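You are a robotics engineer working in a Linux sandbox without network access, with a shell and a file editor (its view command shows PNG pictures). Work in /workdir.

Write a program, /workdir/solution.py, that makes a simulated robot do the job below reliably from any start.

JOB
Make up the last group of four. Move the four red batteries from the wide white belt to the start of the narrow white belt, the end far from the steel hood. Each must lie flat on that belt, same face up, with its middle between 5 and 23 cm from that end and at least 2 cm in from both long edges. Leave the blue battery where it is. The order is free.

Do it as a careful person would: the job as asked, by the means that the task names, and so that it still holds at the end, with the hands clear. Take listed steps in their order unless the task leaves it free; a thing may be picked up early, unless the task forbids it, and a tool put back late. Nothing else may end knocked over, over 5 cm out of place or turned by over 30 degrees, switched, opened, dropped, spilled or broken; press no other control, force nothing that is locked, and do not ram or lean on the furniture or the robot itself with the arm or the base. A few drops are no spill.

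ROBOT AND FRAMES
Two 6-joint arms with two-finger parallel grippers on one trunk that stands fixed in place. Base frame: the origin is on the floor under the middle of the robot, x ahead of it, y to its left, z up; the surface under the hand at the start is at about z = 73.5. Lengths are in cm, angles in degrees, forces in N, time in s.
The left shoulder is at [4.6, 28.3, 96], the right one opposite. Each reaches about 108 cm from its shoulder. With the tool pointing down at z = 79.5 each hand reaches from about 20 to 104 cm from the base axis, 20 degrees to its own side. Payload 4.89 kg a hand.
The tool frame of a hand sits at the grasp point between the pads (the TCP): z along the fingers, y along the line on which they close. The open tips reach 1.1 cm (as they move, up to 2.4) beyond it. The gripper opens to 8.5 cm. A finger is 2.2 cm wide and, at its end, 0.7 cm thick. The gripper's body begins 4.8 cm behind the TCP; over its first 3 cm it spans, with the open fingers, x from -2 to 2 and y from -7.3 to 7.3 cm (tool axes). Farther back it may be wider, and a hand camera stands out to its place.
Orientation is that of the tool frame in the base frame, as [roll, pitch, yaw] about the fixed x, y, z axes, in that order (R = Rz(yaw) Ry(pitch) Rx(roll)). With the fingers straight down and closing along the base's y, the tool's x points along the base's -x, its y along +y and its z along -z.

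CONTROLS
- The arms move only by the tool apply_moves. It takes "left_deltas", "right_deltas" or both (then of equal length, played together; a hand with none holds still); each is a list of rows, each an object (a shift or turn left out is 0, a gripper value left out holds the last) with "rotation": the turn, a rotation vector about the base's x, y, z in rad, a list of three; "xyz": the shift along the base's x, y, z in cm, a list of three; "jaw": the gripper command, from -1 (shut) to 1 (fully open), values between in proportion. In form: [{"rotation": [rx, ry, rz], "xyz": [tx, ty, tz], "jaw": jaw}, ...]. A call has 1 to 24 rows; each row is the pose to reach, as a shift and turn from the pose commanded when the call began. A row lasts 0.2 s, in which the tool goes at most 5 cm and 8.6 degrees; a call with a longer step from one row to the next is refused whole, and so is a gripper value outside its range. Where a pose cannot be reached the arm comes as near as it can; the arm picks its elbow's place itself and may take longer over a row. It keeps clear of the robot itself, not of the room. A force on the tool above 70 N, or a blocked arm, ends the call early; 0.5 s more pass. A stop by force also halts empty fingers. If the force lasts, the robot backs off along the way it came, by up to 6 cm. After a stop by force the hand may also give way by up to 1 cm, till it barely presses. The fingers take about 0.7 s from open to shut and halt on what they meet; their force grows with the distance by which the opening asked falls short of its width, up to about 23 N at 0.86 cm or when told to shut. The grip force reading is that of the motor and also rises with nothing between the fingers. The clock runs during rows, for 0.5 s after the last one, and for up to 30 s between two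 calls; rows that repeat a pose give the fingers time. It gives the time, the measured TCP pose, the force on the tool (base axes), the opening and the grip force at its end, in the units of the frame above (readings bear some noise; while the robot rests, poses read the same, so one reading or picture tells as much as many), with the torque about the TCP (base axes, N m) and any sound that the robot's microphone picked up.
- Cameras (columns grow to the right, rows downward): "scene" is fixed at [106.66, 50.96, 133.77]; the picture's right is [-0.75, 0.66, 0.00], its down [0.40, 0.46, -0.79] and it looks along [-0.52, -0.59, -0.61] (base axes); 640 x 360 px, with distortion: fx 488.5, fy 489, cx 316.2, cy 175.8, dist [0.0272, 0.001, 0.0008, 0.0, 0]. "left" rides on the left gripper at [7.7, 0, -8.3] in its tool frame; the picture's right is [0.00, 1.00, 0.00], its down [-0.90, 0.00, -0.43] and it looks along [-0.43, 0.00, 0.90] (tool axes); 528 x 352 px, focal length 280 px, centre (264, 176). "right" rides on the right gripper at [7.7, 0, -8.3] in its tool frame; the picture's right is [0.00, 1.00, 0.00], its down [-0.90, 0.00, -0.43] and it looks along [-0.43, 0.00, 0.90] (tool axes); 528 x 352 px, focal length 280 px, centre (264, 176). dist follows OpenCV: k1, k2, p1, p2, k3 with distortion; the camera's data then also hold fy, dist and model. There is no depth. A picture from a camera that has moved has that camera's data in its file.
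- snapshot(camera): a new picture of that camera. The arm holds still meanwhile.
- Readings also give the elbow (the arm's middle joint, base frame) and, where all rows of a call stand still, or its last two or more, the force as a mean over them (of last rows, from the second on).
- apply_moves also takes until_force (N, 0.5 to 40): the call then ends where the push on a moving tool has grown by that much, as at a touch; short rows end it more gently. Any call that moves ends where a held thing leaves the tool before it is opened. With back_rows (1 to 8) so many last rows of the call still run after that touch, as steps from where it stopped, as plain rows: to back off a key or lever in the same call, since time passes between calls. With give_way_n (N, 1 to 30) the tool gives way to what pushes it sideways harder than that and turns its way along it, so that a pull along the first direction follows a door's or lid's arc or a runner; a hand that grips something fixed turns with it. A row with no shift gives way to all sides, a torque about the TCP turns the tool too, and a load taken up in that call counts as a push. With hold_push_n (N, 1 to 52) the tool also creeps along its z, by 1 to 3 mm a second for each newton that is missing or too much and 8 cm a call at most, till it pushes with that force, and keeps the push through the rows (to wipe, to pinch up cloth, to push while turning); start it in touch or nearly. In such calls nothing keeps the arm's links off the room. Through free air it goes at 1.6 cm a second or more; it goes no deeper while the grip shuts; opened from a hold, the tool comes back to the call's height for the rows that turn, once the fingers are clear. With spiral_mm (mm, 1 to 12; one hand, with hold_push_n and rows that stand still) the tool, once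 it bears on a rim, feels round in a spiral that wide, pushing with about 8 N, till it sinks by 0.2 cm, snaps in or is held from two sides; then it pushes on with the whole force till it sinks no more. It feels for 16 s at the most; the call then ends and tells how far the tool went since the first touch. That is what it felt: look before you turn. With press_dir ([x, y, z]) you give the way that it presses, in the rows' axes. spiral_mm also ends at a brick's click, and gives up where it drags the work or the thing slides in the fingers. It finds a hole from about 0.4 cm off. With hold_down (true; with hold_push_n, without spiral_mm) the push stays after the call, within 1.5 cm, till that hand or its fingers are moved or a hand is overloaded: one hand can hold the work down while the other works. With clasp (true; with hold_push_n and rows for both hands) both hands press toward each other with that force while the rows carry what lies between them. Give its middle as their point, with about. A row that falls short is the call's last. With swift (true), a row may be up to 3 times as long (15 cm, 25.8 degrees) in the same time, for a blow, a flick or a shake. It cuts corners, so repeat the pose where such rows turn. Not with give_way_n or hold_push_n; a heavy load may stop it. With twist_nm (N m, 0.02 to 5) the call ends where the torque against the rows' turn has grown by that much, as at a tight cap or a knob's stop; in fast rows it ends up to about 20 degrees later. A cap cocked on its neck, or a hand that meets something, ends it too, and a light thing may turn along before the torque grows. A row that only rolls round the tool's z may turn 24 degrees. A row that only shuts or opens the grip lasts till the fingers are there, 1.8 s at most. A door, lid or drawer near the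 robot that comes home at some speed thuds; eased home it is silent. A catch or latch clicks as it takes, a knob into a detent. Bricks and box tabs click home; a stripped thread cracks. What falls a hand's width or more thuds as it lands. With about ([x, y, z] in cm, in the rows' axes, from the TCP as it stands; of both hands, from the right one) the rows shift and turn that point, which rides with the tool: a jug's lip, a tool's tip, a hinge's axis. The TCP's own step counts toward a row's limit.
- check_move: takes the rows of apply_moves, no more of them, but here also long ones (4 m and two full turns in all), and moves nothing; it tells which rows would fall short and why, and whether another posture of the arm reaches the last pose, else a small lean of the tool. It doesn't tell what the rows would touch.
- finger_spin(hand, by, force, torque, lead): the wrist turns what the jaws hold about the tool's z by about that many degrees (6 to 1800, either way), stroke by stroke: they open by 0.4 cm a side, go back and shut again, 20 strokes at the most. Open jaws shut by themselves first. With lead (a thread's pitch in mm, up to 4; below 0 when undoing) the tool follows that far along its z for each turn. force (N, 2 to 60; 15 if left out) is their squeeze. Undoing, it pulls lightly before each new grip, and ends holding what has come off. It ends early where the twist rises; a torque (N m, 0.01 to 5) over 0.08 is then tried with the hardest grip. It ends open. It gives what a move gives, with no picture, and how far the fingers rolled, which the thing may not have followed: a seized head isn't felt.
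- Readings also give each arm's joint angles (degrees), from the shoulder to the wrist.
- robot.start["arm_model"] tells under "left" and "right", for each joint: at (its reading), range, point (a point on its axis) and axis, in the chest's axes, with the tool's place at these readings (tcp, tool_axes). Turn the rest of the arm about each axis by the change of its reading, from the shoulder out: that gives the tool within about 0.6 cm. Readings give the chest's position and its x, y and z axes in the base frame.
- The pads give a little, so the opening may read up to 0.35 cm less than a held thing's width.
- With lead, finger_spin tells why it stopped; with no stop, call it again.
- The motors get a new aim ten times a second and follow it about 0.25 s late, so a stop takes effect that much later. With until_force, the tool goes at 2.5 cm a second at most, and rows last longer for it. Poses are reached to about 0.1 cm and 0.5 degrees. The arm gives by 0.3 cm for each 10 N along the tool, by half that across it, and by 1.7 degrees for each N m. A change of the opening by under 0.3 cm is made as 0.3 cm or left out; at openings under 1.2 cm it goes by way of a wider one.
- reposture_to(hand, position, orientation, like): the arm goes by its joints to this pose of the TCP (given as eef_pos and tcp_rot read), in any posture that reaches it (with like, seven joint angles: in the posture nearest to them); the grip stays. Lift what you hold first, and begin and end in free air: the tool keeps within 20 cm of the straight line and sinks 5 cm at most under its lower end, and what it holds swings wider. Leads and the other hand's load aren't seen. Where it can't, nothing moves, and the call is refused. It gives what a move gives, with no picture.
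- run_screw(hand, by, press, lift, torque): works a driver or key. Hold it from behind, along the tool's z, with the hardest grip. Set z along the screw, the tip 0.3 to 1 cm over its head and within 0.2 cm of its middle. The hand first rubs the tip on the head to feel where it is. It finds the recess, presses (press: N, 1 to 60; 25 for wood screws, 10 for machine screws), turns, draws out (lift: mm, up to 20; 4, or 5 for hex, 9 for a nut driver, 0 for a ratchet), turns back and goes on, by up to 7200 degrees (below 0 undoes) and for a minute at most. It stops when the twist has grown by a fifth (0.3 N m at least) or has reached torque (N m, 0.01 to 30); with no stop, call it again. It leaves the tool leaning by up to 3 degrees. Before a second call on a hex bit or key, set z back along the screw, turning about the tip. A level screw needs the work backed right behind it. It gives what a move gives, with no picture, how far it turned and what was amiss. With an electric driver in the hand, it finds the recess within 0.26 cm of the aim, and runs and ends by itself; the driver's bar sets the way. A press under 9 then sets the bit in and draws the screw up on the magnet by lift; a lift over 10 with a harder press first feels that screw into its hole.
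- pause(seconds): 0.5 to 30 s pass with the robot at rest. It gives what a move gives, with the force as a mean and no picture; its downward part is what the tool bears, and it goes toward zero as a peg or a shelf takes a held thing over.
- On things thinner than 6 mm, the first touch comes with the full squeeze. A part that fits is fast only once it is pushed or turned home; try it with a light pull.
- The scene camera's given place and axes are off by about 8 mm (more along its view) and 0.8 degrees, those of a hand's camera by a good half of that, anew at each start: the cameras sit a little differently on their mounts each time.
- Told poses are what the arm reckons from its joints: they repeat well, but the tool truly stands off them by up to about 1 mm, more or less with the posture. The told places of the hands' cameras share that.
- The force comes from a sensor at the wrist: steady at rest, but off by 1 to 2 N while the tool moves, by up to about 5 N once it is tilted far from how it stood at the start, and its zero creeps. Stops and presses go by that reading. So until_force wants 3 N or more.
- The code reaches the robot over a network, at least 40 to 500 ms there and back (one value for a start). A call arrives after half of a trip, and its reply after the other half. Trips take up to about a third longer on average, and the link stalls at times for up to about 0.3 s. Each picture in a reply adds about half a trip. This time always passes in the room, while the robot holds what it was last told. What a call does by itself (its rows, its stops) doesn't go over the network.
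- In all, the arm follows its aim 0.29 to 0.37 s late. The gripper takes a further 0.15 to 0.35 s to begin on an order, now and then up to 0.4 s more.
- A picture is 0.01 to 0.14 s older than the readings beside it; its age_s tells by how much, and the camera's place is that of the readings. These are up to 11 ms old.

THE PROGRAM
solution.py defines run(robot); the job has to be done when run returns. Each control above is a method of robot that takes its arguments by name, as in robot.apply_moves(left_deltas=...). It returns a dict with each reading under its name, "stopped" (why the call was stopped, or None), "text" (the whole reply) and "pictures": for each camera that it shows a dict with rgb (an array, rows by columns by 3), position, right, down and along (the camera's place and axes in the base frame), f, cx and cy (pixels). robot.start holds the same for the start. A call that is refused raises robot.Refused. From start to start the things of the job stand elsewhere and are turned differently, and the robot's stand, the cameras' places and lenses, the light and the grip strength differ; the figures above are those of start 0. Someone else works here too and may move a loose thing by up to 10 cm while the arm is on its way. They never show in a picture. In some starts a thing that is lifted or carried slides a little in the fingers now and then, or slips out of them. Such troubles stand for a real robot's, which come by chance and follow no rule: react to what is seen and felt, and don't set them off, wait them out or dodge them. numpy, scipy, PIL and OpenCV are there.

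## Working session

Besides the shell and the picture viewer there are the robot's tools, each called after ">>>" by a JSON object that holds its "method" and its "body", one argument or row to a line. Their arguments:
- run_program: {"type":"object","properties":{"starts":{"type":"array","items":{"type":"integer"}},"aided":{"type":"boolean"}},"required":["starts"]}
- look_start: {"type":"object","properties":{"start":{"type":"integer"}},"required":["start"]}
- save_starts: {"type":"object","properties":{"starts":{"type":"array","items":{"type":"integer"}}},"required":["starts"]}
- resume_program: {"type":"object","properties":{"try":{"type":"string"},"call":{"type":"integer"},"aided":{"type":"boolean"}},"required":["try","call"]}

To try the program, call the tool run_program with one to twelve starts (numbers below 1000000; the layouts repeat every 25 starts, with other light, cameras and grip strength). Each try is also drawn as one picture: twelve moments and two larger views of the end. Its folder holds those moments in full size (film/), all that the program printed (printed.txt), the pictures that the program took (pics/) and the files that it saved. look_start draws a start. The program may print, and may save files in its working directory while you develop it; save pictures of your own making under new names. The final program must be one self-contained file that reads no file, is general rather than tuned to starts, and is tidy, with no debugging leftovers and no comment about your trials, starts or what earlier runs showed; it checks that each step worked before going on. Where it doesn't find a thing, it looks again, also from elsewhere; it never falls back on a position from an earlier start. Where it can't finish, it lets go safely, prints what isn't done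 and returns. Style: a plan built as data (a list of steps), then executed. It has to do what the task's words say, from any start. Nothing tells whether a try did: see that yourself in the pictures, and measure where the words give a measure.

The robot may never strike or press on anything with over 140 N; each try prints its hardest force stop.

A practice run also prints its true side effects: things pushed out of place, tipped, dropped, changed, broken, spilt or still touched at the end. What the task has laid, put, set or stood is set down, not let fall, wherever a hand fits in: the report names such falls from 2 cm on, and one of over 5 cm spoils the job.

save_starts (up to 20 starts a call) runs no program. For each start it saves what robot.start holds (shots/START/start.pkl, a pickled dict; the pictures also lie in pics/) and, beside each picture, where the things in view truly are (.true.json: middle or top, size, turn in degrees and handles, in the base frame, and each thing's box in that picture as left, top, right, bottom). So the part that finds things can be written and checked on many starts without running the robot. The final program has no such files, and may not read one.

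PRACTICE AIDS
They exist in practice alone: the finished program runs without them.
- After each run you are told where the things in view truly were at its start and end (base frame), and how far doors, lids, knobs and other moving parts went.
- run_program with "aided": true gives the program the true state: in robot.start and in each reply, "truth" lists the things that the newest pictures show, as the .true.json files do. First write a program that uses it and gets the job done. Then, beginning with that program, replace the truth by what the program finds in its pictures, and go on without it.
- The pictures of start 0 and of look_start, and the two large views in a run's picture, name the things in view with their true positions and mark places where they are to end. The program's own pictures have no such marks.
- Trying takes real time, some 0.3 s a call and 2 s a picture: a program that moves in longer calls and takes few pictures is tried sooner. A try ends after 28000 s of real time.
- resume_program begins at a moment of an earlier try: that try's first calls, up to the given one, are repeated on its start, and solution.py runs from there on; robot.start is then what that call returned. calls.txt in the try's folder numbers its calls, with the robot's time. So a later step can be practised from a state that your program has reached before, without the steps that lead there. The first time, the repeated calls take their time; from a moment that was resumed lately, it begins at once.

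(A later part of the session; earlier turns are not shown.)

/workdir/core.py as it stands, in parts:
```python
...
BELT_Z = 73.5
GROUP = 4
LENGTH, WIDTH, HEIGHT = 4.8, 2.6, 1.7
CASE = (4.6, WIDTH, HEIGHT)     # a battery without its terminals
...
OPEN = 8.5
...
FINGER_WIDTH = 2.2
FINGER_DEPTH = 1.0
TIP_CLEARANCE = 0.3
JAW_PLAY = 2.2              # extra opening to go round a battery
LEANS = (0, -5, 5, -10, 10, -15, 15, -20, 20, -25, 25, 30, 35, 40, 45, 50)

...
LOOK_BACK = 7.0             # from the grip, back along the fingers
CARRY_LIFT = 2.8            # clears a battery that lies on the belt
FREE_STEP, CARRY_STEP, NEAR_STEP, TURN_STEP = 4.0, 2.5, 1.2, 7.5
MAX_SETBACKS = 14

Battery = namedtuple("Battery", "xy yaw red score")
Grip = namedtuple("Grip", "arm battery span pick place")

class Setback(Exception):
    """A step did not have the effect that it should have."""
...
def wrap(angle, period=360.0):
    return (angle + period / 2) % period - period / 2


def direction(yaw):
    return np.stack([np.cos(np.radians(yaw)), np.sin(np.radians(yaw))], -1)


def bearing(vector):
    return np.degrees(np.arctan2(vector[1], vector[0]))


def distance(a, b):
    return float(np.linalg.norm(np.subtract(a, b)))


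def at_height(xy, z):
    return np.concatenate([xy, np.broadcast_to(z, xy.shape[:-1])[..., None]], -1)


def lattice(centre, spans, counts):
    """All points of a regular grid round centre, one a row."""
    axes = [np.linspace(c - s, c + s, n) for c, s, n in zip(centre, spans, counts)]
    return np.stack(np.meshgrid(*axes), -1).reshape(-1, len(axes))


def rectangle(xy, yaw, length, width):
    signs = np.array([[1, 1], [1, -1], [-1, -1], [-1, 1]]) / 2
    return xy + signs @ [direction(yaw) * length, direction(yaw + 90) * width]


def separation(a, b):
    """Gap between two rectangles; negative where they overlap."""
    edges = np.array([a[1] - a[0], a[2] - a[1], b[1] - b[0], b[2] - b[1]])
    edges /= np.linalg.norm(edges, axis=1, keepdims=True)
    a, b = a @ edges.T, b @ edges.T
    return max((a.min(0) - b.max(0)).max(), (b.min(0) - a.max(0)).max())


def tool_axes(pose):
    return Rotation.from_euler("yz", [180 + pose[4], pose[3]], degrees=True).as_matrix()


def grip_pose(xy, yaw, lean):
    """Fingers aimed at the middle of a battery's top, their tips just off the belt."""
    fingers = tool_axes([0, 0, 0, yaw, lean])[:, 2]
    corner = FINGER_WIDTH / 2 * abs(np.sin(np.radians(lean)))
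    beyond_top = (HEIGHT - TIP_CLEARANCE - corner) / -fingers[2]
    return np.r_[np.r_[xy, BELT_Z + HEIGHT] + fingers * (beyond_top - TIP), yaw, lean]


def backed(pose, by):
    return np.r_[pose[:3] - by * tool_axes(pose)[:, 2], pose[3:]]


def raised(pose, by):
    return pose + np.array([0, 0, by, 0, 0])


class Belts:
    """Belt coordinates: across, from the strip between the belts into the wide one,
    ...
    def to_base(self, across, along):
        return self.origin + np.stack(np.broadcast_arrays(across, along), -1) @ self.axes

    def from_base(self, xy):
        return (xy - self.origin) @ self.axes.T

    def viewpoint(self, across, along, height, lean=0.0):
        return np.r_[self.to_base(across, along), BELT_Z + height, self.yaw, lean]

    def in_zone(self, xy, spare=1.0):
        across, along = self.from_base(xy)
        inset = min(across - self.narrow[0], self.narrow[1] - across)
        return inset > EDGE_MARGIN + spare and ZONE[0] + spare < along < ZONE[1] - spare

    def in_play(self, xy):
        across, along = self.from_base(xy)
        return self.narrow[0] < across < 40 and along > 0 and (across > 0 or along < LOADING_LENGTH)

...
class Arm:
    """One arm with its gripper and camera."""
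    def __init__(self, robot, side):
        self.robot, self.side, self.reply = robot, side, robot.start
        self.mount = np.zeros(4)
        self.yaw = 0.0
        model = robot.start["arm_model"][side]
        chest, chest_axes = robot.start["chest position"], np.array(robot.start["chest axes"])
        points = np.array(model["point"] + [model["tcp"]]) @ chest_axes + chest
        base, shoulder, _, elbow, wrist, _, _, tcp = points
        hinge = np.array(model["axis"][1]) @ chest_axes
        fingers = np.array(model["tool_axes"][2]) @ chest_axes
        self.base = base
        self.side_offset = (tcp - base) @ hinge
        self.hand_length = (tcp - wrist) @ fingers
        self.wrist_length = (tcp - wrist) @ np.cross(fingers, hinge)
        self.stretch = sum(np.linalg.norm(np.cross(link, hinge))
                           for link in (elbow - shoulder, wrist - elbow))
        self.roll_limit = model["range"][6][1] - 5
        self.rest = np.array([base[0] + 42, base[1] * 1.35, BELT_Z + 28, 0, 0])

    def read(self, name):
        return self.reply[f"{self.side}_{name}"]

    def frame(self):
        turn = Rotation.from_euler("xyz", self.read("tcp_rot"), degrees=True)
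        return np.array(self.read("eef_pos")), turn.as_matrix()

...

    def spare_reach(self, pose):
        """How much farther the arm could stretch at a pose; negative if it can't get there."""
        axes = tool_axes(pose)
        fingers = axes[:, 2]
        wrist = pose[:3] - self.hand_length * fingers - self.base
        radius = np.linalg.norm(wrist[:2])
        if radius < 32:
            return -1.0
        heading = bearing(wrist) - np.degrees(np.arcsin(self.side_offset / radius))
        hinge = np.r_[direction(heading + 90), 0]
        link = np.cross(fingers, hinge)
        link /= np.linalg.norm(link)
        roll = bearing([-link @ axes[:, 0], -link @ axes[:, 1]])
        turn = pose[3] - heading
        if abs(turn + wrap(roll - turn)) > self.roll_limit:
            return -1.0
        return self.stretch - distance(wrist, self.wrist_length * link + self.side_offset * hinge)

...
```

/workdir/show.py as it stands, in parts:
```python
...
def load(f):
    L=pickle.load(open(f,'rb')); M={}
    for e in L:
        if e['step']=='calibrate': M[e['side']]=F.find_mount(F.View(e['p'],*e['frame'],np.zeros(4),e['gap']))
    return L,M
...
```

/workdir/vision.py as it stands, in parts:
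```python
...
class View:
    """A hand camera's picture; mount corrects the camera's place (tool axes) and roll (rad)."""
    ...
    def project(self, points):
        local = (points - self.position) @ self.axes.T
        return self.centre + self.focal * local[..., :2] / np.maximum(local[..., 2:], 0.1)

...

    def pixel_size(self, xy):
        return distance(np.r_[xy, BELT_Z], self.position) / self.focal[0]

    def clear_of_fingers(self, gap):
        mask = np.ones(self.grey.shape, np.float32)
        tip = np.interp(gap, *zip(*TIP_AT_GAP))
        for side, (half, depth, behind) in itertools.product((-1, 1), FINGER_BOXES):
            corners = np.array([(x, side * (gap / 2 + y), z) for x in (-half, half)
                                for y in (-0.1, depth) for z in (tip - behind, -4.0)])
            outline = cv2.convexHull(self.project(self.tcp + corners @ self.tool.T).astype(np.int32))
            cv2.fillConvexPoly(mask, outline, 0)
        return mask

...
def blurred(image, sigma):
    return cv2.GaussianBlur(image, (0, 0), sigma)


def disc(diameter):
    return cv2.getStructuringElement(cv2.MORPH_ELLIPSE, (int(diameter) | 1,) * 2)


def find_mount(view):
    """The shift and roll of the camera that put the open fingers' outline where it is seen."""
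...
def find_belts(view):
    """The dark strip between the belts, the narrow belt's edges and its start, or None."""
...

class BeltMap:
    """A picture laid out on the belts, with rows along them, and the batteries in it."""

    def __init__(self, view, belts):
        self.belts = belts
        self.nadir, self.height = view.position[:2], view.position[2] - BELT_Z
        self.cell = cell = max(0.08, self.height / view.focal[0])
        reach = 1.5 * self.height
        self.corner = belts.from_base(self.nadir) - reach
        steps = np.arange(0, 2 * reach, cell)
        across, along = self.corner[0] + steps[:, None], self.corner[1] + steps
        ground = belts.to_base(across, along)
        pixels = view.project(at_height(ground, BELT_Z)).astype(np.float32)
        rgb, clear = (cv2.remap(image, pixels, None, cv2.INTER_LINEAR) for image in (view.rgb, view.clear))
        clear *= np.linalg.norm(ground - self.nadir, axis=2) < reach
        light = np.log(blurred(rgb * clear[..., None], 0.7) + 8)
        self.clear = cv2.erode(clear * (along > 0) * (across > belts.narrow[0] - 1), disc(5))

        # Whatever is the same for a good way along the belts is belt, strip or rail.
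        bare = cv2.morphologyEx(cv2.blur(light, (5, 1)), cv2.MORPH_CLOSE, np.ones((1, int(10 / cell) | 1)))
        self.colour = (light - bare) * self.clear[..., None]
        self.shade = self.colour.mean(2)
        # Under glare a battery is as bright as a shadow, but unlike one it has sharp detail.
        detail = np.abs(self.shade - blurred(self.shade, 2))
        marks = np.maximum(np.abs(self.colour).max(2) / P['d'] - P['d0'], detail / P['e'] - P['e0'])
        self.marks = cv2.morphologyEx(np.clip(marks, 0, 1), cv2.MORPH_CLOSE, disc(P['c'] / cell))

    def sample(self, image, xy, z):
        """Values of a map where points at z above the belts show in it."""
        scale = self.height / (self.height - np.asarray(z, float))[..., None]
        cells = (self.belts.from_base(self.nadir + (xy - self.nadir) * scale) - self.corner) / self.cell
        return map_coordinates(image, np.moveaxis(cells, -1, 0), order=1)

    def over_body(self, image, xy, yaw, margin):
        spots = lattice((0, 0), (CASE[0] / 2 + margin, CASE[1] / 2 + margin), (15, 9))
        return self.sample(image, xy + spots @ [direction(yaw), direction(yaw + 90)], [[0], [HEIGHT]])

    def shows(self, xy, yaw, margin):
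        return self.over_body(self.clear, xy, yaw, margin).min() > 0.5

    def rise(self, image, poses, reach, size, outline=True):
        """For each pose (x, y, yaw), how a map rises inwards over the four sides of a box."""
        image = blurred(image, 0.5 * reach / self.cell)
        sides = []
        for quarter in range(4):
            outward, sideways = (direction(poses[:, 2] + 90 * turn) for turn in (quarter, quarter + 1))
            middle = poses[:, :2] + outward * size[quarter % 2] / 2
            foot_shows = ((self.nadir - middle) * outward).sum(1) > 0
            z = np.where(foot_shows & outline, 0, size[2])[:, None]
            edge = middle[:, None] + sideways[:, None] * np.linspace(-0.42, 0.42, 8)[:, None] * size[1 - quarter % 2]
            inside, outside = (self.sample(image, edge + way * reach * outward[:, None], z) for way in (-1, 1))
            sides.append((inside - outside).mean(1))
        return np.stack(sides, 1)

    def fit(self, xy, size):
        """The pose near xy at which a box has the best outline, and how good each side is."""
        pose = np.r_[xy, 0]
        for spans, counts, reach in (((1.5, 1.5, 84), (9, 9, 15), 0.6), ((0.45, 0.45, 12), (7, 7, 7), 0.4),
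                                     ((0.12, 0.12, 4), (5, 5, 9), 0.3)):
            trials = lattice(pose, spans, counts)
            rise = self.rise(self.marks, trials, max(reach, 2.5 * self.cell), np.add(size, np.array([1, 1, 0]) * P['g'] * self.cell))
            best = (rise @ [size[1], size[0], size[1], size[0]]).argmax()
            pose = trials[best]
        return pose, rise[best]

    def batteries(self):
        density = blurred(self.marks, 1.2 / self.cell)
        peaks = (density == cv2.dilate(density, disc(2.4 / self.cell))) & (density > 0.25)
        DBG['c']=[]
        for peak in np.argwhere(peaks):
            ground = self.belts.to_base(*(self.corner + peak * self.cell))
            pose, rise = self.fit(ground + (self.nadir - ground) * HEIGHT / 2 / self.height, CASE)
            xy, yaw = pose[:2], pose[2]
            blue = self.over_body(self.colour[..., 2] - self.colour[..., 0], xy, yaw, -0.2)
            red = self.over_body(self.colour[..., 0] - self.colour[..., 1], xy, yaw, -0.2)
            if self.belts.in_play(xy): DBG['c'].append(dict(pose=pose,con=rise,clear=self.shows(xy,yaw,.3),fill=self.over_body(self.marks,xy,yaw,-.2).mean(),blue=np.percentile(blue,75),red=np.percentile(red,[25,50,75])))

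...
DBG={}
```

```bash
cd /workdir; python3 - <<'E'
s=open('vision.py').read()
s=s[:s.index('class BeltMap')]
import re
s=re.sub(r"    DBG\['m'\].*\n","",s)
s+='''class BeltMap:
    """A picture laid out on the belts, with its rows along them, and the batteries in it."""

    def __init__(self, view, belts):
        self.belts = belts
        self.nadir, self.height = view.position[:2], view.position[2] - BELT_Z
        self.cell = cell = max(0.08, self.height / view.focal[0])
        reach = 1.5 * self.height
        self.corner = belts.from_base(self.nadir) - reach
        steps = np.arange(0, 2 * reach, cell)
        across, along = self.corner[0] + steps[:, None], self.corner[1] + steps
        ground = belts.to_base(across, along)
        pixels = view.project(at_height(ground, BELT_Z)).astype(np.float32)
        rgb, clear = (cv2.remap(image, pixels, None, cv2.INTER_LINEAR) for image in (view.rgb, view.clear))
        clear *= np.linalg.norm(ground - self.nadir, axis=2) < reach
        light = np.log(blurred(rgb * clear[..., None], 0.7) + 8)
        self.clear = cv2.erode(clear * (along > 0) * (across > belts.narrow[0] - 1), disc(5))

        # Whatever stays the same for a good way along the belts is belt, strip or rail.
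        stretch = np.ones((1, int(10 / cell) | 1), np.uint8)
        bare = cv2.morphologyEx(cv2.blur(light, (5, 1)), cv2.MORPH_CLOSE, stretch)
        self.colour = (light - bare) * self.clear[..., None]
        # Under glare a battery is as bright as a shadow, but unlike one it has sharp detail.
        shade = self.colour.mean(2)
        detail = np.abs(shade - blurred(shade, 2))
        marks = np.maximum(ramp(np.abs(self.colour).max(2), 0.3, 0.8), ramp(detail, 0.025, 0.085))
        self.marks = cv2.morphologyEx(marks, cv2.MORPH_CLOSE, disc(1 / cell))

    def sample(self, image, xy, z):
        """Values of a map where points at z above the belts show in it."""
        scale = self.height / (self.height - np.asarray(z, float))[..., None]
        ground = self.belts.from_base(self.nadir + (xy - self.nadir) * scale)
        return map_coordinates(image, np.moveaxis((ground - self.corner) / self.cell, -1, 0), order=1)

    def over_case(self, image, xy, yaw, margin):
        spots = lattice((0, 0), (CASE[0] / 2 + margin, CASE[1] / 2 + margin), (15, 9))
        return self.sample(image, xy + spots @ [direction(yaw), direction(yaw + 90)], [[0], [HEIGHT]])

    def shows(self, xy, yaw, margin):
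        return self.over_case(self.clear, xy, yaw, margin).min() > 0.5

    def is_gone(self, battery):
        """Whether the place of a battery is in plain view and bare."""
        return (self.shows(battery.xy, battery.yaw, 1.2)
                and self.over_case(self.marks, battery.xy, battery.yaw, -0.2).mean() < 0.25)

    def outline(self, poses, size, reach):
        """For each pose (x, y, yaw), how much the marks rise inwards over each side of a box."""
        marks = blurred(self.marks, 0.5 * reach / self.cell)
        sides = []
        for quarter in range(4):
            outward, sideways = (direction(poses[:, 2:] + 90 * turn) for turn in (quarter, quarter + 1))
            middle = poses[:, None, :2] + outward * (size[quarter % 2] / 2 + self.cell)
            edge = middle + sideways * np.linspace(-0.42, 0.42, 8)[:, None] * size[1 - quarter % 2]
            z = np.where(((self.nadir - middle) * outward).sum(2) > 0, 0, size[2])
            inside, outside = (self.sample(marks, edge + way * reach * outward, z) for way in (-1, 1))
            sides.append((inside - outside).mean(1))
        return np.stack(sides, 1)

    def fit(self, ground, size):
        """The pose at which a box best outlines the blob at ground, and a score for each side."""
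        pose = np.r_[ground + (self.nadir - ground) * size[2] / 2 / self.height, 0]
        for spans, counts, reach in (((1.5, 1.5, 84), (9, 9, 15), 0.6),
                                     ((0.45, 0.45, 12), (7, 7, 7), 0.4),
                                     ((0.12, 0.12, 4), (5, 5, 9), 0.3)):
            trials = lattice(pose, spans, counts)
            sides = self.outline(trials, size, max(reach, 2.5 * self.cell))
            best = (sides @ [size[1], size[0], size[1], size[0]]).argmax()
            pose = trials[best]
        return pose[:2], wrap(pose[2], 180), sides[best]

    def batteries(self):
        density = blurred(self.marks, 1.2 / self.cell)
        peaks = (density == cv2.dilate(density, disc(2.4 / self.cell))) & (density > 0.25)
        found = []
        for peak in np.argwhere(peaks):
            xy, yaw, sides = self.fit(self.belts.to_base(*(self.corner + peak * self.cell)), CASE)
            if sides.mean() < 0.5 or not self.shows(xy, yaw, 0.3) or not self.belts.in_play(xy):
                continue
            blueness = self.over_case(self.colour[..., 2] - self.colour[..., 0], xy, yaw, -0.2)
            if all(distance(xy, other.xy) > 2 for other in found):
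                found.append(Battery(xy, yaw, np.percentile(blueness, 75) < 0.09))
        return found
'''
s=s.replace('''def disc(''','''def ramp(values, low, high):
    return np.clip((values - low) / (high - low), 0, 1)


def disc(''')
open('vision.py','w').write(s)

s=open('core.py').read()
s=s.replace('"xy yaw red score"','"xy yaw red"').replace('"arm battery span pick place"','"arm battery slot span opening pick place"')
s=s.replace("JAW_PLAY = 2.2              # extra opening to go round a battery\n","").replace("MAX_SETBACKS = 14","MAX_SETBACKS = 20")
s=s.replace("base[0] + 42, base[1] * 1.35","base[0] + 40, base[1] * 1.5")
s=s[:s.index('    def spare_reach')]
s+='''    def posture(self, pose):
        """At a pose: how much farther the arm could stretch, and the roll of its last joint."""
        axes = tool_axes(pose)
        wrist = pose[:3] - self.hand_length * axes[:, 2] - self.base
        heading = bearing(wrist) - np.degrees(np.arcsin(self.side_offset / np.linalg.norm(wrist[:2])))
        hinge = np.r_[direction(heading + 90), 0]
        link = np.cross(axes[:, 2], hinge)
        link /= np.linalg.norm(link)
        spare = self.stretch - distance(wrist, self.wrist_length * link + self.side_offset * hinge)
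        turn = pose[3] - heading
        return spare, turn + wrap(bearing(-link @ axes) - turn)

    def spare_reach(self, pose):
        """Negative for a pose that the arm cannot take."""
        spare, roll = self.posture(pose)
        return spare if abs(roll) < self.roll_limit else -1.0

    def drawn_in(self, pose, margin):
        """A pose on the way, bent towards the shoulder and turned back as far as is needed."""
        spare, roll = self.posture(pose)
        inward = direction(bearing(self.base - pose[:3])) * max(0.0, margin - spare)
        return pose + np.r_[inward, 0, np.clip(roll, -self.roll_limit, self.roll_limit) - roll, 0]

    def send(self, rows, **guard):
        self.reply = self.robot.apply_moves(**{f"{self.side}_deltas": rows}, **guard)
        return self.reply["stopped"]

    def glide(self, poses, step, **guard):
        """Go through poses; gives the reason if the move was stopped."""
        path = []
        for a, b in zip([self.pose(), *poses], poses):
            rows = max(distance(a[:3], b[:3]) / step, distance(a[3:], b[3:]) / TURN_STEP)
            path.extend(np.linspace(a, b, int(rows) + 2)[1:])
        margin = min(2.0, self.posture(self.pose())[0], self.posture(poses[-1])[0])
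        path = [self.drawn_in(pose, margin) for pose in path]
        for part in np.array_split(path, -(-len(path) // MAX_ROWS)):
            position, axes = self.frame()
            rows = [{"xyz": (pose[:3] - position).tolist(),
                     "rotation": Rotation.from_matrix(tool_axes(pose) @ axes.T).as_rotvec().tolist()}
                    for pose in part]
            stopped = self.send(rows, **guard)
            self.yaw = part[:, 3].mean()
            if stopped:
                return stopped
        return None

    def is_at(self, pose):
        here = self.pose()
        return distance(here[:3], pose[:3]) < 0.4 and distance(here[3:], pose[3:]) < 2.5

    def move(self, *poses, step=FREE_STEP):
        for path in (poses, poses[-1:]):
            stopped = self.glide(path, step)
            if stopped:
                raise Setback(stopped)
            if self.is_at(poses[-1]):
                return
        raise Setback(f"the {self.side} hand fell short of its aim")

    def feel_to(self, pose, enough):
        """Creep to a pose or to a touch, and give the distance that is left.
        A touch with more than enough left only counts if it is felt twice."""
        left = np.inf
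        while True:
            self.glide([pose], 0.5, until_force=TOUCH_FORCE)
            before, left = left, distance(self.pose()[:3], pose[:3])
            if left < enough or left > before - 0.3:
                return left

    def open_to(self, gap):
        if abs(self.read("finger_gap") - gap) > 0.15:
            self.send([{"jaw": float(np.clip(2 * gap / OPEN - 1, -1, 1))}])

    def holds(self, span):
        return abs(self.read("finger_gap") - span) < 0.6

    def view(self):
        picture = self.robot.snapshot(camera=self.side)["pictures"][self.side]
        return View(picture, *self.frame(), self.mount, self.read("finger_gap"))


# ---------------------------------------------------------------- grips and routes

def finger_room(xy, yaw, span, others):
    """Least gap between fingers that hold a battery at xy and the other batteries."""
    fingers = rectangle(xy, yaw, FINGER_WIDTH + 0.4, span + 2 * FINGER_DEPTH)
    return min((separation(fingers, rectangle(other.xy, other.yaw, LENGTH, WIDTH))
                for other in others), default=np.inf)


def reach_cost(arm, pose):
    spare = min(arm.spare_reach(p) for p in (pose, raised(pose, CARRY_LIFT), backed(pose, LOOK_BACK)))
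    return 15 * max(0.0, 2.5 - spare) if spare > 0.35 else np.inf


def rated_grips(arm, battery, slots, slot_yaw, others):
    """Every way for an arm to take a battery to one of the slots, with its cost.

    Cheapest is an upright hand, square across the battery. For more reach or room it
    leans, grips end to end, or comes askew and squares the battery up as it shuts."""
    for turn, skew, lean in itertools.product(range(-270, 271, 90), SKEWS, LEANS):
        yaw = battery.yaw + turn + skew
        span = LENGTH if turn % 180 else WIDTH
        pick = grip_pose(battery.xy, yaw, lean)
        if arm.spare_reach(pick) < 0:
            continue
        needed = span + FINGER_WIDTH * np.tan(np.radians(abs(skew)))
        room = finger_room(battery.xy, yaw, needed, others)
        cost = (reach_cost(arm, pick) + abs(lean) + 0.08 * abs(yaw) + 6 * abs(skew)
                + 35 * (span == LENGTH) + 80 * max(0.0, 1.5 - room))
        if cost == np.inf or room < 0.3:
            continue
        opening = needed + np.clip(room, 1.0, 2.4)
        for slot, half_turn in itertools.product(slots, (-180, 0, 180)):
            place = grip_pose(slot, slot_yaw + turn % 180 + half_turn, lean)
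            total = (cost + reach_cost(arm, place)
                     + 0.05 * (abs(place[3] - yaw) + abs(place[3]) + distance(slot, battery.xy)))
            if total < np.inf:
                yield total, Grip(arm, battery, slot, span, opening, pick, place)


def carry_route(arm, start, end, others, belts):
    """Poses from start to end that stay over the belts and keep off the other batteries."""
    middle = belts.from_base((start[:2] + end[:2]) / 2)
    bends = [middle] + [bend for bend in lattice(middle, (21, 30), (15, 21))
                        if bend[0] > belts.narrow[0] + 5 and bend[1] > 7]
    rated = []
    for bend in bends:
        xy = belts.to_base(*bend)
        first, second = distance(start[:2], xy) + 0.1, distance(xy, end[:2]) + 0.1
        via = np.r_[xy, (start + (end - start) * first / (first + second))[2:]]
        track = np.vstack([np.linspace(start, via, 24), np.linspace(via, end, 24)])
        crowding = sum(max(0.0, 6.5 - np.linalg.norm(track[:, :2] - other.xy, axis=1).min())
                       for other in others)
        rated.append((first + second + 10 * crowding, via, track))
    for _, via, track in sorted(rated, key=lambda entry: entry[0]):
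        if all(arm.posture(pose)[0] > 0.1 for pose in track):
            return [via, end]
    raise Setback("there is no way to carry the battery to its place")


# ---------------------------------------------------------------- the job

class Job:
    """What is known of the belts and batteries, and the steps that plans are made of."""

    def __init__(self, robot):
        self.arms = {side: Arm(robot, side) for side in ("left", "right")}
        self.belts = None
        self.batteries = []
        self.filled = []        # slots on which a battery has been set down
        self.grip = None
        self.holding = False
        self.failed_picks = []

    def reds(self):
        return [battery for battery in self.batteries if battery.red]

    def is_placed(self, battery):
        return (battery.red and self.belts.in_zone(battery.xy)
                and any(distance(battery.xy, slot) < 2.2 for slot in self.filled))

    def count_placed(self):
        return sum(self.is_placed(battery) for battery in self.batteries)

    def apart_from(self, battery):
        return [other for other in self.batteries if other is not battery]

    def observe(self, arm):
        """Take a picture, bring the list of batteries up to date, and give those in view."""
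        belt_map = BeltMap(arm.view(), self.belts)
        seen = belt_map.batteries()
        self.batteries = seen + [old for old in self.batteries if not belt_map.is_gone(old)
                                 and all(distance(old.xy, new.xy) > 2.4 for new in seen)]
        return seen

    def make_way_for(self, arm, *poses):
        """Send the other hand to rest if it is near any of the poses."""
        other = self.arms["right" if arm.side == "left" else "left"]
        if any((other.pose()[1] - pose[1]) * np.sign(other.base[1]) < HANDS_APART for pose in poses):
            self.rest(other.side)

    def travel(self, side, pose):
        """Go to a viewpoint; where it is too far, look at the same place from nearer by."""
        arm = self.arms[side]
        while arm.spare_reach(pose) < 4 and pose[4] > -20:
            pose = pose - [2, 0, 0, 0, 2]
        self.make_way_for(arm, pose)
        arm.move(pose)
        return arm

    def best_grip(self, battery, arms):
        others = self.apart_from(battery)
        slots = []
        for column in self.belts.slots():
            slots += [slot for slot in column
                      if finger_room(slot, self.belts.yaw, WIDTH, others) > 0.7
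                      and finger_room(slot, self.belts.yaw + 90, LENGTH, others) > -0.5][:1]
        rated = []
        for arm in arms:
            for cost, grip in rated_grips(arm, battery, slots, self.belts.yaw, others):
                failures = sum(distance(pick[:2], grip.pick[:2]) < 2 and abs(pick[3] - grip.pick[3]) < 30
                               for pick in self.failed_picks)
                rated.append((cost + 30 * failures + 20 * (arm.side == "right"), grip))
        return min(rated, key=lambda entry: entry[0])[1] if rated else None

    # Steps. Each raises Setback if it did not work.

    def rest(self, side):
        arm = self.arms[side]
        if not arm.is_at(arm.rest):
            arm.move(raised(arm.pose(), 4), arm.rest)

    def locate_belts(self):
        for x, y in ((60, 12), (60, 30), (48, 0), (74, 20), (60, 55), (45, 30)):
            self.belts = find_belts(self.travel("left", np.array([x, y, BELT_Z + 44, 0, 0])).view())
            if self.belts:
                return
        raise Setback("the start of the belts was not found")

    def calibrate(self, side, along):
        for across, shift in ((-9, 0), (-12, 8), (-18, -4)):
            arm = self.travel(side, self.belts.viewpoint(across, along + shift, 22))
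            mount = find_mount(arm.view())
            if mount is not None:
                arm.mount += mount
                return
        raise Setback(f"the {side} camera could not make out its fingers")

    def measure_belts(self):
        for station in ZONE_VIEWS:
            belts = find_belts(self.travel("left", self.belts.viewpoint(*station)).view())
            if belts and distance(belts.origin, self.belts.origin) < 4:
                self.belts = belts
                return
        raise Setback("the start of the narrow belt could not be measured")

    def survey(self):
        for side, station in SURVEY_VIEWS:
            if len(self.reds()) >= GROUP:
                return
            self.observe(self.travel(side, self.belts.viewpoint(*station)))

    def choose(self):
        """Take strays on the narrow belt first, then work from the hood's side to the start."""
        def urgency(battery):
            across, along = self.belts.from_base(battery.xy)
            return across < 0, along

        waiting = [battery for battery in self.reds() if not self.is_placed(battery)]
        for battery in sorted(waiting, key=urgency, reverse=True):
            self.grip = self.best_grip(battery, self.arms.values())
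            if self.grip:
                return
        self.batteries = []
        raise Setback("no hand can get at a battery" if waiting else "a red battery was not found")

    def aim(self):
        arm, battery = self.grip.arm, self.grip.battery
        self.make_way_for(arm, self.grip.pick, self.grip.place)
        arm.move(backed(self.grip.pick, LOOK_BACK))
        self.batteries = self.apart_from(battery)
        same = [seen for seen in self.observe(arm) if seen.red and distance(seen.xy, battery.xy) < 2.4]
        if not same:
            raise Setback("the battery is no longer where it was seen")
        grip = self.best_grip(same[0], [arm])
        if not grip:
            raise Setback(f"the {arm.side} hand cannot get at the battery")
        self.grip = grip

    def reach_down(self):
        arm, pick = self.grip.arm, self.grip.pick
        arm.open_to(self.grip.opening)
        arm.move(backed(pick, LOOK_BACK), backed(pick, 3.5), step=NEAR_STEP)
        if arm.feel_to(pick, 0.4) > 0.4:
            raise Setback("the fingers met something on their way down")

    def take(self):
        self.grip.arm.open_to(0)
        if not self.grip.arm.holds(self.grip.span):
            raise Setback("the fingers did not close on the battery")
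        self.holding = True
        self.batteries = self.apart_from(self.grip.battery)
        self.filled = [slot for slot in self.filled if distance(slot, self.grip.slot) > 1]

    def carry(self, back=False):
        arm = self.grip.arm
        end = raised(self.grip.pick if back else self.grip.place, CARRY_LIFT)
        start = raised(arm.pose(), end[2] - arm.pose()[2])
        route = carry_route(arm, start, end, self.batteries, self.belts)
        for poses, step in (([start], NEAR_STEP), (route, CARRY_STEP)):
            arm.move(*poses, step=step)
            if not arm.holds(self.grip.span):
                raise Setback("the battery slipped out of the fingers")

    def lower(self):
        """Feel down to the belt; gives how much higher than at the pick the hand has stopped."""
        arm = self.grip.arm
        return arm.feel_to(raised(arm.pose(), self.grip.pick[2] - 0.6 - arm.pose()[2]), 1.0) - 0.6

    def set_down(self):
        height = self.lower()
        if not self.grip.arm.holds(self.grip.span):
            raise Setback("the battery slipped out of the fingers")
        if height > HEIGHT - TIP_CLEARANCE:
            self.carry(back=True)
            raise Setback("something is in the way at the battery's place")
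        self.filled.append(self.grip.slot)
        self.holding = False

    def let_go(self):
        """Put down whatever is still held, draw the hand back and look at the place."""
        if not self.grip:
            return
        arm = self.grip.arm
        if self.holding:
            arm.open_to(0)
            if arm.read("finger_gap") > 1:
                self.lower()
        self.grip, self.holding = None, False
        if arm.pose()[2] < BELT_Z + LOOK_BACK:
            arm.open_to(arm.read("finger_gap") + 1.2)
            arm.move(arm.drawn_in(backed(arm.pose(), LOOK_BACK), 0.3), step=NEAR_STEP)
        arm.open_to(OPEN)
        self.observe(arm)

    def check_group(self, expected):
        """Make sure that so many batteries are seen in their places."""
        for station in ZONE_VIEWS:
            if self.count_placed() < expected:
                self.observe(self.travel("left", self.belts.viewpoint(*station)))
        if self.count_placed() < expected:
            raise Setback("a battery is not where it was set down")

    def inspect(self):
        """Look afresh at the finished group, with both hands clear of it."""
        self.batteries = [battery for battery in self.batteries if not battery.red]
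        self.check_group(GROUP)


# ---------------------------------------------------------------- the plan

GET_READY = [(Job.locate_belts,), (Job.calibrate, "left", 38), (Job.calibrate, "right", 84),
             (Job.measure_belts,)]
TRANSFER = [(Job.survey,), (Job.choose,), (Job.aim,), (Job.reach_down,), (Job.take,),
            (Job.carry,), (Job.set_down,), (Job.let_go,)]
GIVE_UP = [(Job.let_go,), (Job.rest, "right"), (Job.rest, "left")]


def remaining_plan(job):
    """The steps that lead from the present state to the finished group."""
    plan = [(Job.let_go,)]
    for count in range(job.count_placed(), GROUP):
        plan += TRANSFER + [(Job.check_group, count + 1)]
    return plan + [(Job.inspect,)]


def execute(robot, job, plan):
    """Run steps in order up to the first that fails; tells whether all of them worked."""
    for action, *arguments in plan:
        try:
            action(job, *arguments)
        except (Setback, robot.Refused) as setback:
            print(f"Setback in {action.__name__}: {setback}")
            if job.grip and not job.holding:
                job.failed_picks.append(job.grip.pick)
            return False
    return True


def run(robot):
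    job = Job(robot)
    if any(execute(robot, job, GET_READY) for _ in range(2)):
        if any(execute(robot, job, remaining_plan(job)) for _ in range(MAX_SETBACKS)):
            print("Done: the four red batteries lie at the start of the narrow belt.")
            return
    for step in GIVE_UP:
        execute(robot, job, [step])
    print(f"Not done: {GROUP - job.count_placed()} of the red batteries are not in place on the narrow belt.")
'''
s=s.replace('''MAX_SETBACKS = 20
''','''MAX_ROWS = 24
TOUCH_FORCE = 4.5
HANDS_APART = 45.0
MAX_SETBACKS = 20

# Where the hands look from: across the belts, along them, and above them
ZONE_VIEWS = ((-12, 14, 28), (-15, 20, 24), (-10, 8, 20))
SURVEY_VIEWS = (("left", (6, 28, 38)), ("right", (6, 74, 38)), ("left", (-12, 26, 36)),
                ("right", (-12, 72, 36)), ("left", (10, 15, 26)), ("left", (8, 42, 26)),
                ("right", (8, 88, 26)), ("right", (8, 60, 26)), ("right", (4, 112, 36)))
''').replace("LEANS = (","SKEWS = (0, -10, 10, -20, 20)\nLEANS = (")
s=s.replace('#VISION\n',open('vision.py').read()+'\n')
a=s.index('    def pixel_size'); b=s.index('    def clear_of_fingers'); s=s[:a]+s[b:]
open('full.py','w').write(s)
E
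rm core.py vision.py
cat > build.py <<'E'
import sys
s=open('full.py').read()
for h in sys.argv[1:]: s+=open(h).read()
open('solution.py','w').write(s)
E
cat > hook_log.py <<'E'

# ---- logging only
import pickle
_T={}; _LOG=[]; _TXT=[]
def _view(self):
    r=self.robot.snapshot(camera=self.side); p=r['pictures'][self.side]
    _LOG.append(dict(p=p,frame=self.frame(),gap=self.read('finger_gap'),side=self.side,truth=r.get('truth'),step=_T.get('step'),mount=self.mount.copy()))
    return View(p,*self.frame(),self.mount,self.read('finger_gap'))
Arm.view=_view
_send=Arm.send
def _s(self,rows,**g):
    r=_send(self,rows,**g); A=self
    _TXT.append(f"{_T.get('step')} {A.side} n{len(rows)} {A.pose().round(1).tolist()} gap {A.read('finger_gap')} {A.read('grip_force')} F{A.read('wrist_force')} sp {A.spare_reach(A.pose()):.1f} t{A.reply['time']} {(r or '')[:70]} {A.reply['text'].split(']]')[-1].strip()[:80] if not r else ''}")
    return r
Arm.send=_s
_obs=Job.observe
def _o(self,arm):
    r=_obs(self,arm); _LOG[-1]['belts']=(self.belts.origin,self.belts.yaw,self.belts.narrow); _LOG[-1]['seen']=[tuple(b) for b in r]
    _TXT.append(f"  pic {len(_LOG)-1} seen {[(*b.xy.round(1).tolist(),round(b.yaw),'R' if b.red else 'B') for b in r]} known {len(self.batteries)}"); return r
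Job.observe=_o
_ex=execute
def execute(robot,job,plan):
    for st in plan:
        _T['step']=st[0].__name__
        if not _ex(robot,job,[st]): _TXT.append('SETBACK'); return False
    return True
_run=run
def run(robot):
    try: _run(robot)
    finally:
        pickle.dump(_LOG,open('log.pkl','wb')); open('trace.txt','w').write('\n'.join(_TXT)+'\n')
E
python3 build.py hook_log.py; python3 -c "import solution"; df -h /workdir | tail -1; du -sh runs
```

```text
/dev/vda        252G  1.6G   80G   2% /
173M	runs
```

>>> {"method": "run_program", "body": {
  "starts": [0,2,5,6,7,9,10,11,12,14]
}}

```text
start 0: the program ran to its end; ended at 137 s after 67 calls; force stops 0; side effects: none; picture: runs/006_start0/film.png
truly, at the start (base frame, cm): block battery middle [85.1, 11.3, 74.4], turned -133.0 degrees; outfeed belt start top [60.9, 20.0, 73.5], turned -90.0 degrees; block battery middle [85.9, -15.7, 74.4], turned 100.0 degrees; block battery middle [78.6, -0.8, 74.4], turned -72.0 degrees; block battery middle [74.2, -7.7, 74.4], turned -171.0 degrees; lithium battery middle [97.1, -14.0, 74.4], turned -90.0 degrees
truly, at the end (base frame, cm): block battery middle [64.2, 23.9, 74.4], turned -91.0 degrees; outfeed belt start top [60.9, 20.0, 73.5], turned -90.0 degrees; block battery middle [57.6, 15.9, 74.4], turned 90.0 degrees; block battery middle [57.4, 23.9, 74.4], turned -90.0 degrees; block battery middle [64.1, 15.9, 74.4], turned -90.0 degrees
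truly, parts that move: infeed start button slides from 0 (shut) to 3 (open) mm: -0 at the start, -0 to -0 on the way, -0 at the end; infeed emergency stop slides from 0 (shut) to 6 (open) mm: 0 at the start, 0 to 0 on the way, 0 at the end; infeed mode selector turns from -35 (shut) to 35 (open) degrees: -35 at the start, -35 to -35 on the way, -35 at the end
Done: the four red batteries lie at the start of the narrow belt.

start 2: the program ran to its end; ended at 130 s after 67 calls; force stops 0; side effects: none; picture: runs/006_start2/film.png
truly, at the start (base frame, cm): block battery middle [91.2, 18.4, 74.4], turned 61.0 degrees; outfeed belt start top [65.9, 20.0, 73.5], turned -90.0 degrees; block battery middle [92.5, 5.0, 74.4], turned 134.0 degrees; block battery middle [85.6, 1.8, 74.4], turned -175.0 degrees; block battery middle [87.6, -10.0, 74.4], turned 143.0 degrees; lithium battery middle [100.3, -14.0, 74.4], turned -90.0 degrees
truly, at the end (base frame, cm): block battery middle [69.6, 23.9, 74.4], turned 90.0 degrees; outfeed belt start top [65.9, 20.0, 73.5], turned -90.0 degrees; block battery middle [62.7, 23.9, 74.4], turned 90.0 degrees; block battery middle [69.1, 15.8, 74.4], turned -90.0 degrees; block battery middle [62.4, 15.9, 74.4], turned 90.0 degrees
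truly, parts that move: infeed mode selector turns from -35 (shut) to 35 (open) degrees: -35 at the start, -35 to -35 on the way, -35 at the end
Done: the four red batteries lie at the start of the narrow belt.

start 5: the program ran to its end; ended at 197 s after 108 calls; force stops 0; side effects: none; picture: runs/006_start5/film.png
truly, at the start (base frame, cm): block battery middle [92.6, -18.6, 74.4], turned -66.0 degrees; outfeed belt start top [60.9, 15.0, 73.5], turned -90.0 degrees; block battery middle [85.1, 4.7, 74.4], turned -179.0 degrees; block battery middle [84.2, -30.1, 74.4], turned -122.0 degrees; block battery middle [72.4, -49.1, 74.4], turned 57.0 degrees
truly, at the end (base frame, cm): block battery middle [57.4, 18.8, 74.4], turned -90.0 degrees; outfeed belt start top [60.9, 15.0, 73.5], turned -90.0 degrees; block battery middle [63.9, 18.9, 74.4], turned -90.0 degrees; block battery middle [64.1, 10.8, 74.4], turned -90.0 degrees; block battery middle [57.6, 10.8, 74.4], turned 90.0 degrees
Setback in carry: stopped in row 19 (right hand): the held thing left the tool; the commanded pose is now the measured one
Setback in carry: stopped in row 5 (right hand): the held thing left the tool; the commanded pose is now the measured one
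Setback in carry: stopped in row 1 (right hand): the held thing left the tool; the commanded pose is now the measured one
Done: the four red batteries lie at the start of the narrow belt.

start 6: the program ran to its end; ended at 145 s after 70 calls; force stops 0; side effects: none; picture: runs/006_start6/film.png
truly, at the start (base frame, cm): block battery middle [102.1, 9.1, 74.4], turned -106.0 degrees; outfeed belt start top [70.9, 25.0, 73.5], turned -90.0 degrees; block battery middle [91.8, -5.4, 74.4], turned -96.0 degrees; block battery middle [84.4, 10.6, 74.4], turned 66.0 degrees; block battery middle [86.0, -20.7, 74.4], turned 159.0 degrees; lithium battery middle [101.1, -4.0, 74.4], turned -90.0 degrees
truly, at the end (base frame, cm): block battery middle [67.9, 29.0, 74.4], turned -90.0 degrees; outfeed belt start top [70.9, 25.0, 73.5], turned -90.0 degrees; block battery middle [74.4, 21.1, 74.4], turned -90.0 degrees; block battery middle [74.9, 29.1, 74.4], turned 91.0 degrees; block battery middle [68.0, 21.1, 74.4], turned 90.0 degrees
truly, parts that move: infeed mode selector turns from -35 (shut) to 35 (open) degrees: -35 at the start, -35 to -35 on the way, -35 at the end
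Done: the four red batteries lie at the start of the narrow belt.

start 7: the program ran to its end; ended at 162 s after 91 calls; force stops 0; side effects: none; picture: runs/006_start7/film.png
truly, at the start (base frame, cm): block battery middle [97.0, 0.2, 74.4], turned 54.0 degrees; outfeed belt start top [60.9, 25.0, 73.5], turned -90.0 degrees; block battery middle [91.5, 19.0, 74.4], turned 176.0 degrees; block battery middle [81.9, -2.2, 74.4], turned 30.0 degrees; block battery middle [83.5, -21.3, 74.4], turned -31.0 degrees
truly, at the end (base frame, cm): block battery middle [57.8, 28.8, 74.4], turned 90.0 degrees; outfeed belt start top [60.9, 25.0, 73.5], turned -90.0 degrees; block battery middle [64.6, 28.8, 74.4], turned 90.0 degrees; block battery middle [64.5, 20.8, 74.4], turned 90.0 degrees; block battery middle [57.4, 20.9, 74.4], turned -90.0 degrees
Setback in carry: stopped in row 16 (right hand): the held thing left the tool; the commanded pose is now the measured one
Setback in carry: stopped in row 5 (left hand): the held thing left the tool; the commanded pose is now the measured one
Done: the four red batteries lie at the start of the narrow belt.

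start 9: the program ran to its end; ended at 133 s after 72 calls; force stops 0; side effects: none; picture: runs/006_start9/film.png
truly, at the start (base frame, cm): block battery middle [74.2, -18.3, 74.4], turned -48.0 degrees; outfeed belt start top [60.9, 25.0, 73.5], turned -90.0 degrees; block battery middle [74.2, -5.1, 74.4], turned -130.0 degrees; block battery middle [96.6, -0.7, 74.4], turned -96.0 degrees; block battery middle [80.7, -46.6, 74.4], turned 101.0 degrees
truly, at the end (base frame, cm): block battery middle [64.0, 21.1, 74.4], turned -90.0 degrees; outfeed belt start top [60.9, 25.0, 73.5], turned -90.0 degrees; block battery middle [57.2, 29.1, 74.4], turned -90.0 degrees; block battery middle [64.1, 29.1, 74.4], turned -90.0 degrees; block battery middle [57.6, 21.0, 74.4], turned 90.0 degrees
Done: the four red batteries lie at the start of the narrow belt.

start 10: the program ran to its end; ended at 117 s after 66 calls; force stops 0; side effects: none; picture: runs/006_start10/film.png
truly, at the start (base frame, cm): block battery middle [78.1, 19.6, 74.4], turned -131.0 degrees; outfeed belt start top [60.9, 20.0, 73.5], turned -90.0 degrees; block battery middle [72.4, 12.1, 74.4], turned -170.0 degrees; block battery middle [77.4, 4.3, 74.4], turned -159.0 degrees; block battery middle [74.3, -8.0, 74.4], turned -47.0 degrees
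truly, at the end (base frame, cm): block battery middle [64.1, 23.9, 74.4], turned -90.0 degrees; outfeed belt start top [60.9, 20.0, 73.5], turned -90.0 degrees; block battery middle [57.1, 23.9, 74.4], turned -90.0 degrees; block battery middle [63.9, 15.9, 74.4], turned -90.0 degrees; block battery middle [57.3, 15.9, 74.4], turned -90.0 degrees
Done: the four red batteries lie at the start of the narrow belt.

start 11: the program ran to its end; ended at 136 s after 71 calls; force stops 0; side effects: none; picture: runs/006_start11/film.png
truly, at the start (base frame, cm): block battery middle [84.9, -32.5, 74.4], turned 118.0 degrees; outfeed belt start top [65.9, 20.0, 73.5], turned -90.0 degrees; block battery middle [86.8, -12.7, 74.4], turned -143.0 degrees; block battery middle [84.4, -23.6, 74.4], turned -177.0 degrees; block battery middle [81.6, -44.4, 74.4], turned 71.0 degrees
truly, at the end (base frame, cm): block battery middle [69.5, 16.0, 74.4], turned 90.0 degrees; outfeed belt start top [65.9, 20.0, 73.5], turned -90.0 degrees; block battery middle [69.1, 24.0, 74.4], turned -90.0 degrees; block battery middle [62.4, 24.1, 74.4], turned -90.0 degrees; block battery middle [62.7, 16.0, 74.4], turned 90.0 degrees
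Done: the four red batteries lie at the start of the narrow belt.

start 12: the program ran to its end; ended at 143 s after 71 calls; force stops 0; side effects: none; picture: runs/006_start12/film.png
truly, at the start (base frame, cm): block battery middle [79.3, -25.9, 74.4], turned -171.0 degrees; outfeed belt start top [65.9, 15.0, 73.5], turned -90.0 degrees; block battery middle [90.5, -4.9, 74.4], turned -98.0 degrees; block battery middle [93.1, -50.1, 74.4], turned -55.0 degrees; block battery middle [86.6, -47.4, 74.4], turned -13.0 degrees
truly, at the end (base frame, cm): block battery middle [62.3, 18.8, 74.4], turned -90.0 degrees; outfeed belt start top [65.9, 15.0, 73.5], turned -90.0 degrees; block battery middle [69.2, 18.9, 74.4], turned -90.0 degrees; block battery middle [62.5, 10.9, 74.4], turned -90.0 degrees; block battery middle [69.2, 10.9, 74.4], turned -89.0 degrees
Done: the four red batteries lie at the start of the narrow belt.

start 14: the program ran to its end; ended at 138 s after 80 calls; force stops 0; side effects: none; picture: runs/006_start14/film.png
truly, at the start (base frame, cm): block battery middle [82.2, 5.6, 74.4], turned 34.0 degrees; outfeed belt start top [70.9, 15.0, 73.5], turned -90.0 degrees; block battery middle [92.1, -1.1, 74.4], turned -139.0 degrees; block battery middle [93.5, -26.8, 74.4], turned -59.0 degrees; block battery middle [82.9, -19.6, 74.4], turned -131.0 degrees
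truly, at the end (base frame, cm): block battery middle [74.7, 18.9, 74.4], turned 90.0 degrees; outfeed belt start top [70.9, 15.0, 73.5], turned -90.0 degrees; block battery middle [67.4, 18.9, 74.4], turned -90.0 degrees; block battery middle [67.6, 10.9, 74.4], turned -90.0 degrees; block battery middle [74.5, 10.9, 74.4], turned -90.0 degrees
Setback in carry: stopped in row 16 (left hand): the held thing left the tool; the commanded pose is now the measured one
Done: the four red batteries lie at the start of the narrow belt.
```

```bash
cd /workdir; cat > audit.py <<'E'
import pickle,glob,sys,re,json,numpy as np,cv2,full as F
T=[]
for d in sorted(sum((glob.glob(a) for a in sys.argv[1:]),[])):
    n=int(d.split('start')[1]); L=pickle.load(open(d+'/log.pkl','rb'))
    lay=[t['centre'][:2] for t in json.load(open(f'shots/{n%25}/pics/000_scene.true.json'))['things'] if t['name']=='block battery']
    tr=open(d+'/trace.txt').read().split('\n')
    k=next(i for i,e in enumerate(L) if e['step']=='aim')
    first=[b for e in L[:k] for b in e.get('seen',[]) if b[2]]
    mv=[round(min(F.distance(p,b[0]) for b in first),1) for p in lay]
    z=[];dz=[];gaps=[]
    for l in tr:
        m=re.match(r'(\w+) (\w+) n(\d+) (\[.*?\]) gap ([\d.]+)',l)
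        if m and m[1]=='take': z=eval(m[4])[2]; gaps.append(float(m[5]))
        if m and m[1]=='set_down': dz.append(round(eval(m[4])[2]-z,1))
    print(n,'first-seen err',mv,'touch dz',dz,'gaps',gaps,'pics',len(L),'setbacks',tr.count('SETBACK'))
    e=L[-1]; v=F.View(e['p'],*e['frame'],e['mount'],e['gap']); b=F.Belts(*e['belts'])
    s=np.arange(260)/10; px=v.project(F.at_height(b.to_base(-22+s[:,None],25-s),73.5)).astype(np.float32)
    im=cv2.remap(e['p']['rgb'],px,None,cv2.INTER_CUBIC); cv2.putText(im,str(n),(3,15),0,.5,(255,255,0)); T.append(im)
while len(T)%6:T.append(T[0]*0)
cv2.imwrite('tmp/g.png',np.vstack([np.hstack(T[i:i+6]) for i in range(0,len(T),6)])[...,::-1])
E
python3 audit.py 'runs/006*'
```

```text
0 first-seen err [0.3, 0.3, 0.2, 0.3] touch dz [0.0, -0.1, 0.0, 0.0] gaps [2.64, 2.6, 2.64, 2.64] pics 14 setbacks 0
10 first-seen err [0.7, 0.5, 0.5, 0.4] touch dz [0.0, 0.0, 0.0, 0.0] gaps [2.59, 2.63, 2.63, 2.63] pics 14 setbacks 0
11 first-seen err [0.1, 0.3, 0.2, 0.0] touch dz [0.0, 0.0, 0.0, 0.0] gaps [2.64, 2.6, 2.64, 2.6] pics 15 setbacks 0
12 first-seen err [0.2, 0.2, 0.4, 0.5] touch dz [0.0, 0.0, 0.0, 0.0] gaps [2.6, 2.6, 2.6, 2.6] pics 15 setbacks 0
14 first-seen err [0.2, 0.2, 0.4, 0.3] touch dz [0.6, 0.5, 0.0, 0.0, 0.0] gaps [2.62, 2.62, 2.62, 2.62, 2.59] pics 16 setbacks 1
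2 first-seen err [0.5, 0.6, 0.6, 0.7] touch dz [0.0, 0.0, 0.1, 0.0] gaps [2.58, 2.62, 2.62, 2.58] pics 14 setbacks 0
5 first-seen err [0.2, 0.6, 0.3, 0.4] touch dz [0.2, 0.0, 0.2, 0.0] gaps [2.62, 2.58, 2.58, 2.58, 2.58, 2.62, 2.58] pics 21 setbacks 3
6 first-seen err [0.8, 0.7, 0.3, 0.3] touch dz [0.0, 0.0, 0.0, 0.0] gaps [2.65, 2.65, 2.6, 2.65] pics 15 setbacks 0
7 first-seen err [0.3, 0.3, 0.1, 0.1] touch dz [0.0, 0.0, 0.3, 0.0] gaps [2.6, 2.6, 2.6, 2.65, 2.6, 2.6] pics 18 setbacks 2
9 first-seen err [0.3, 0.2, 0.3, 0.6] touch dz [0.0, 0.0, 0.0, -0.1] gaps [2.62, 2.62, 2.59, 2.59] pics 16 setbacks 0
```

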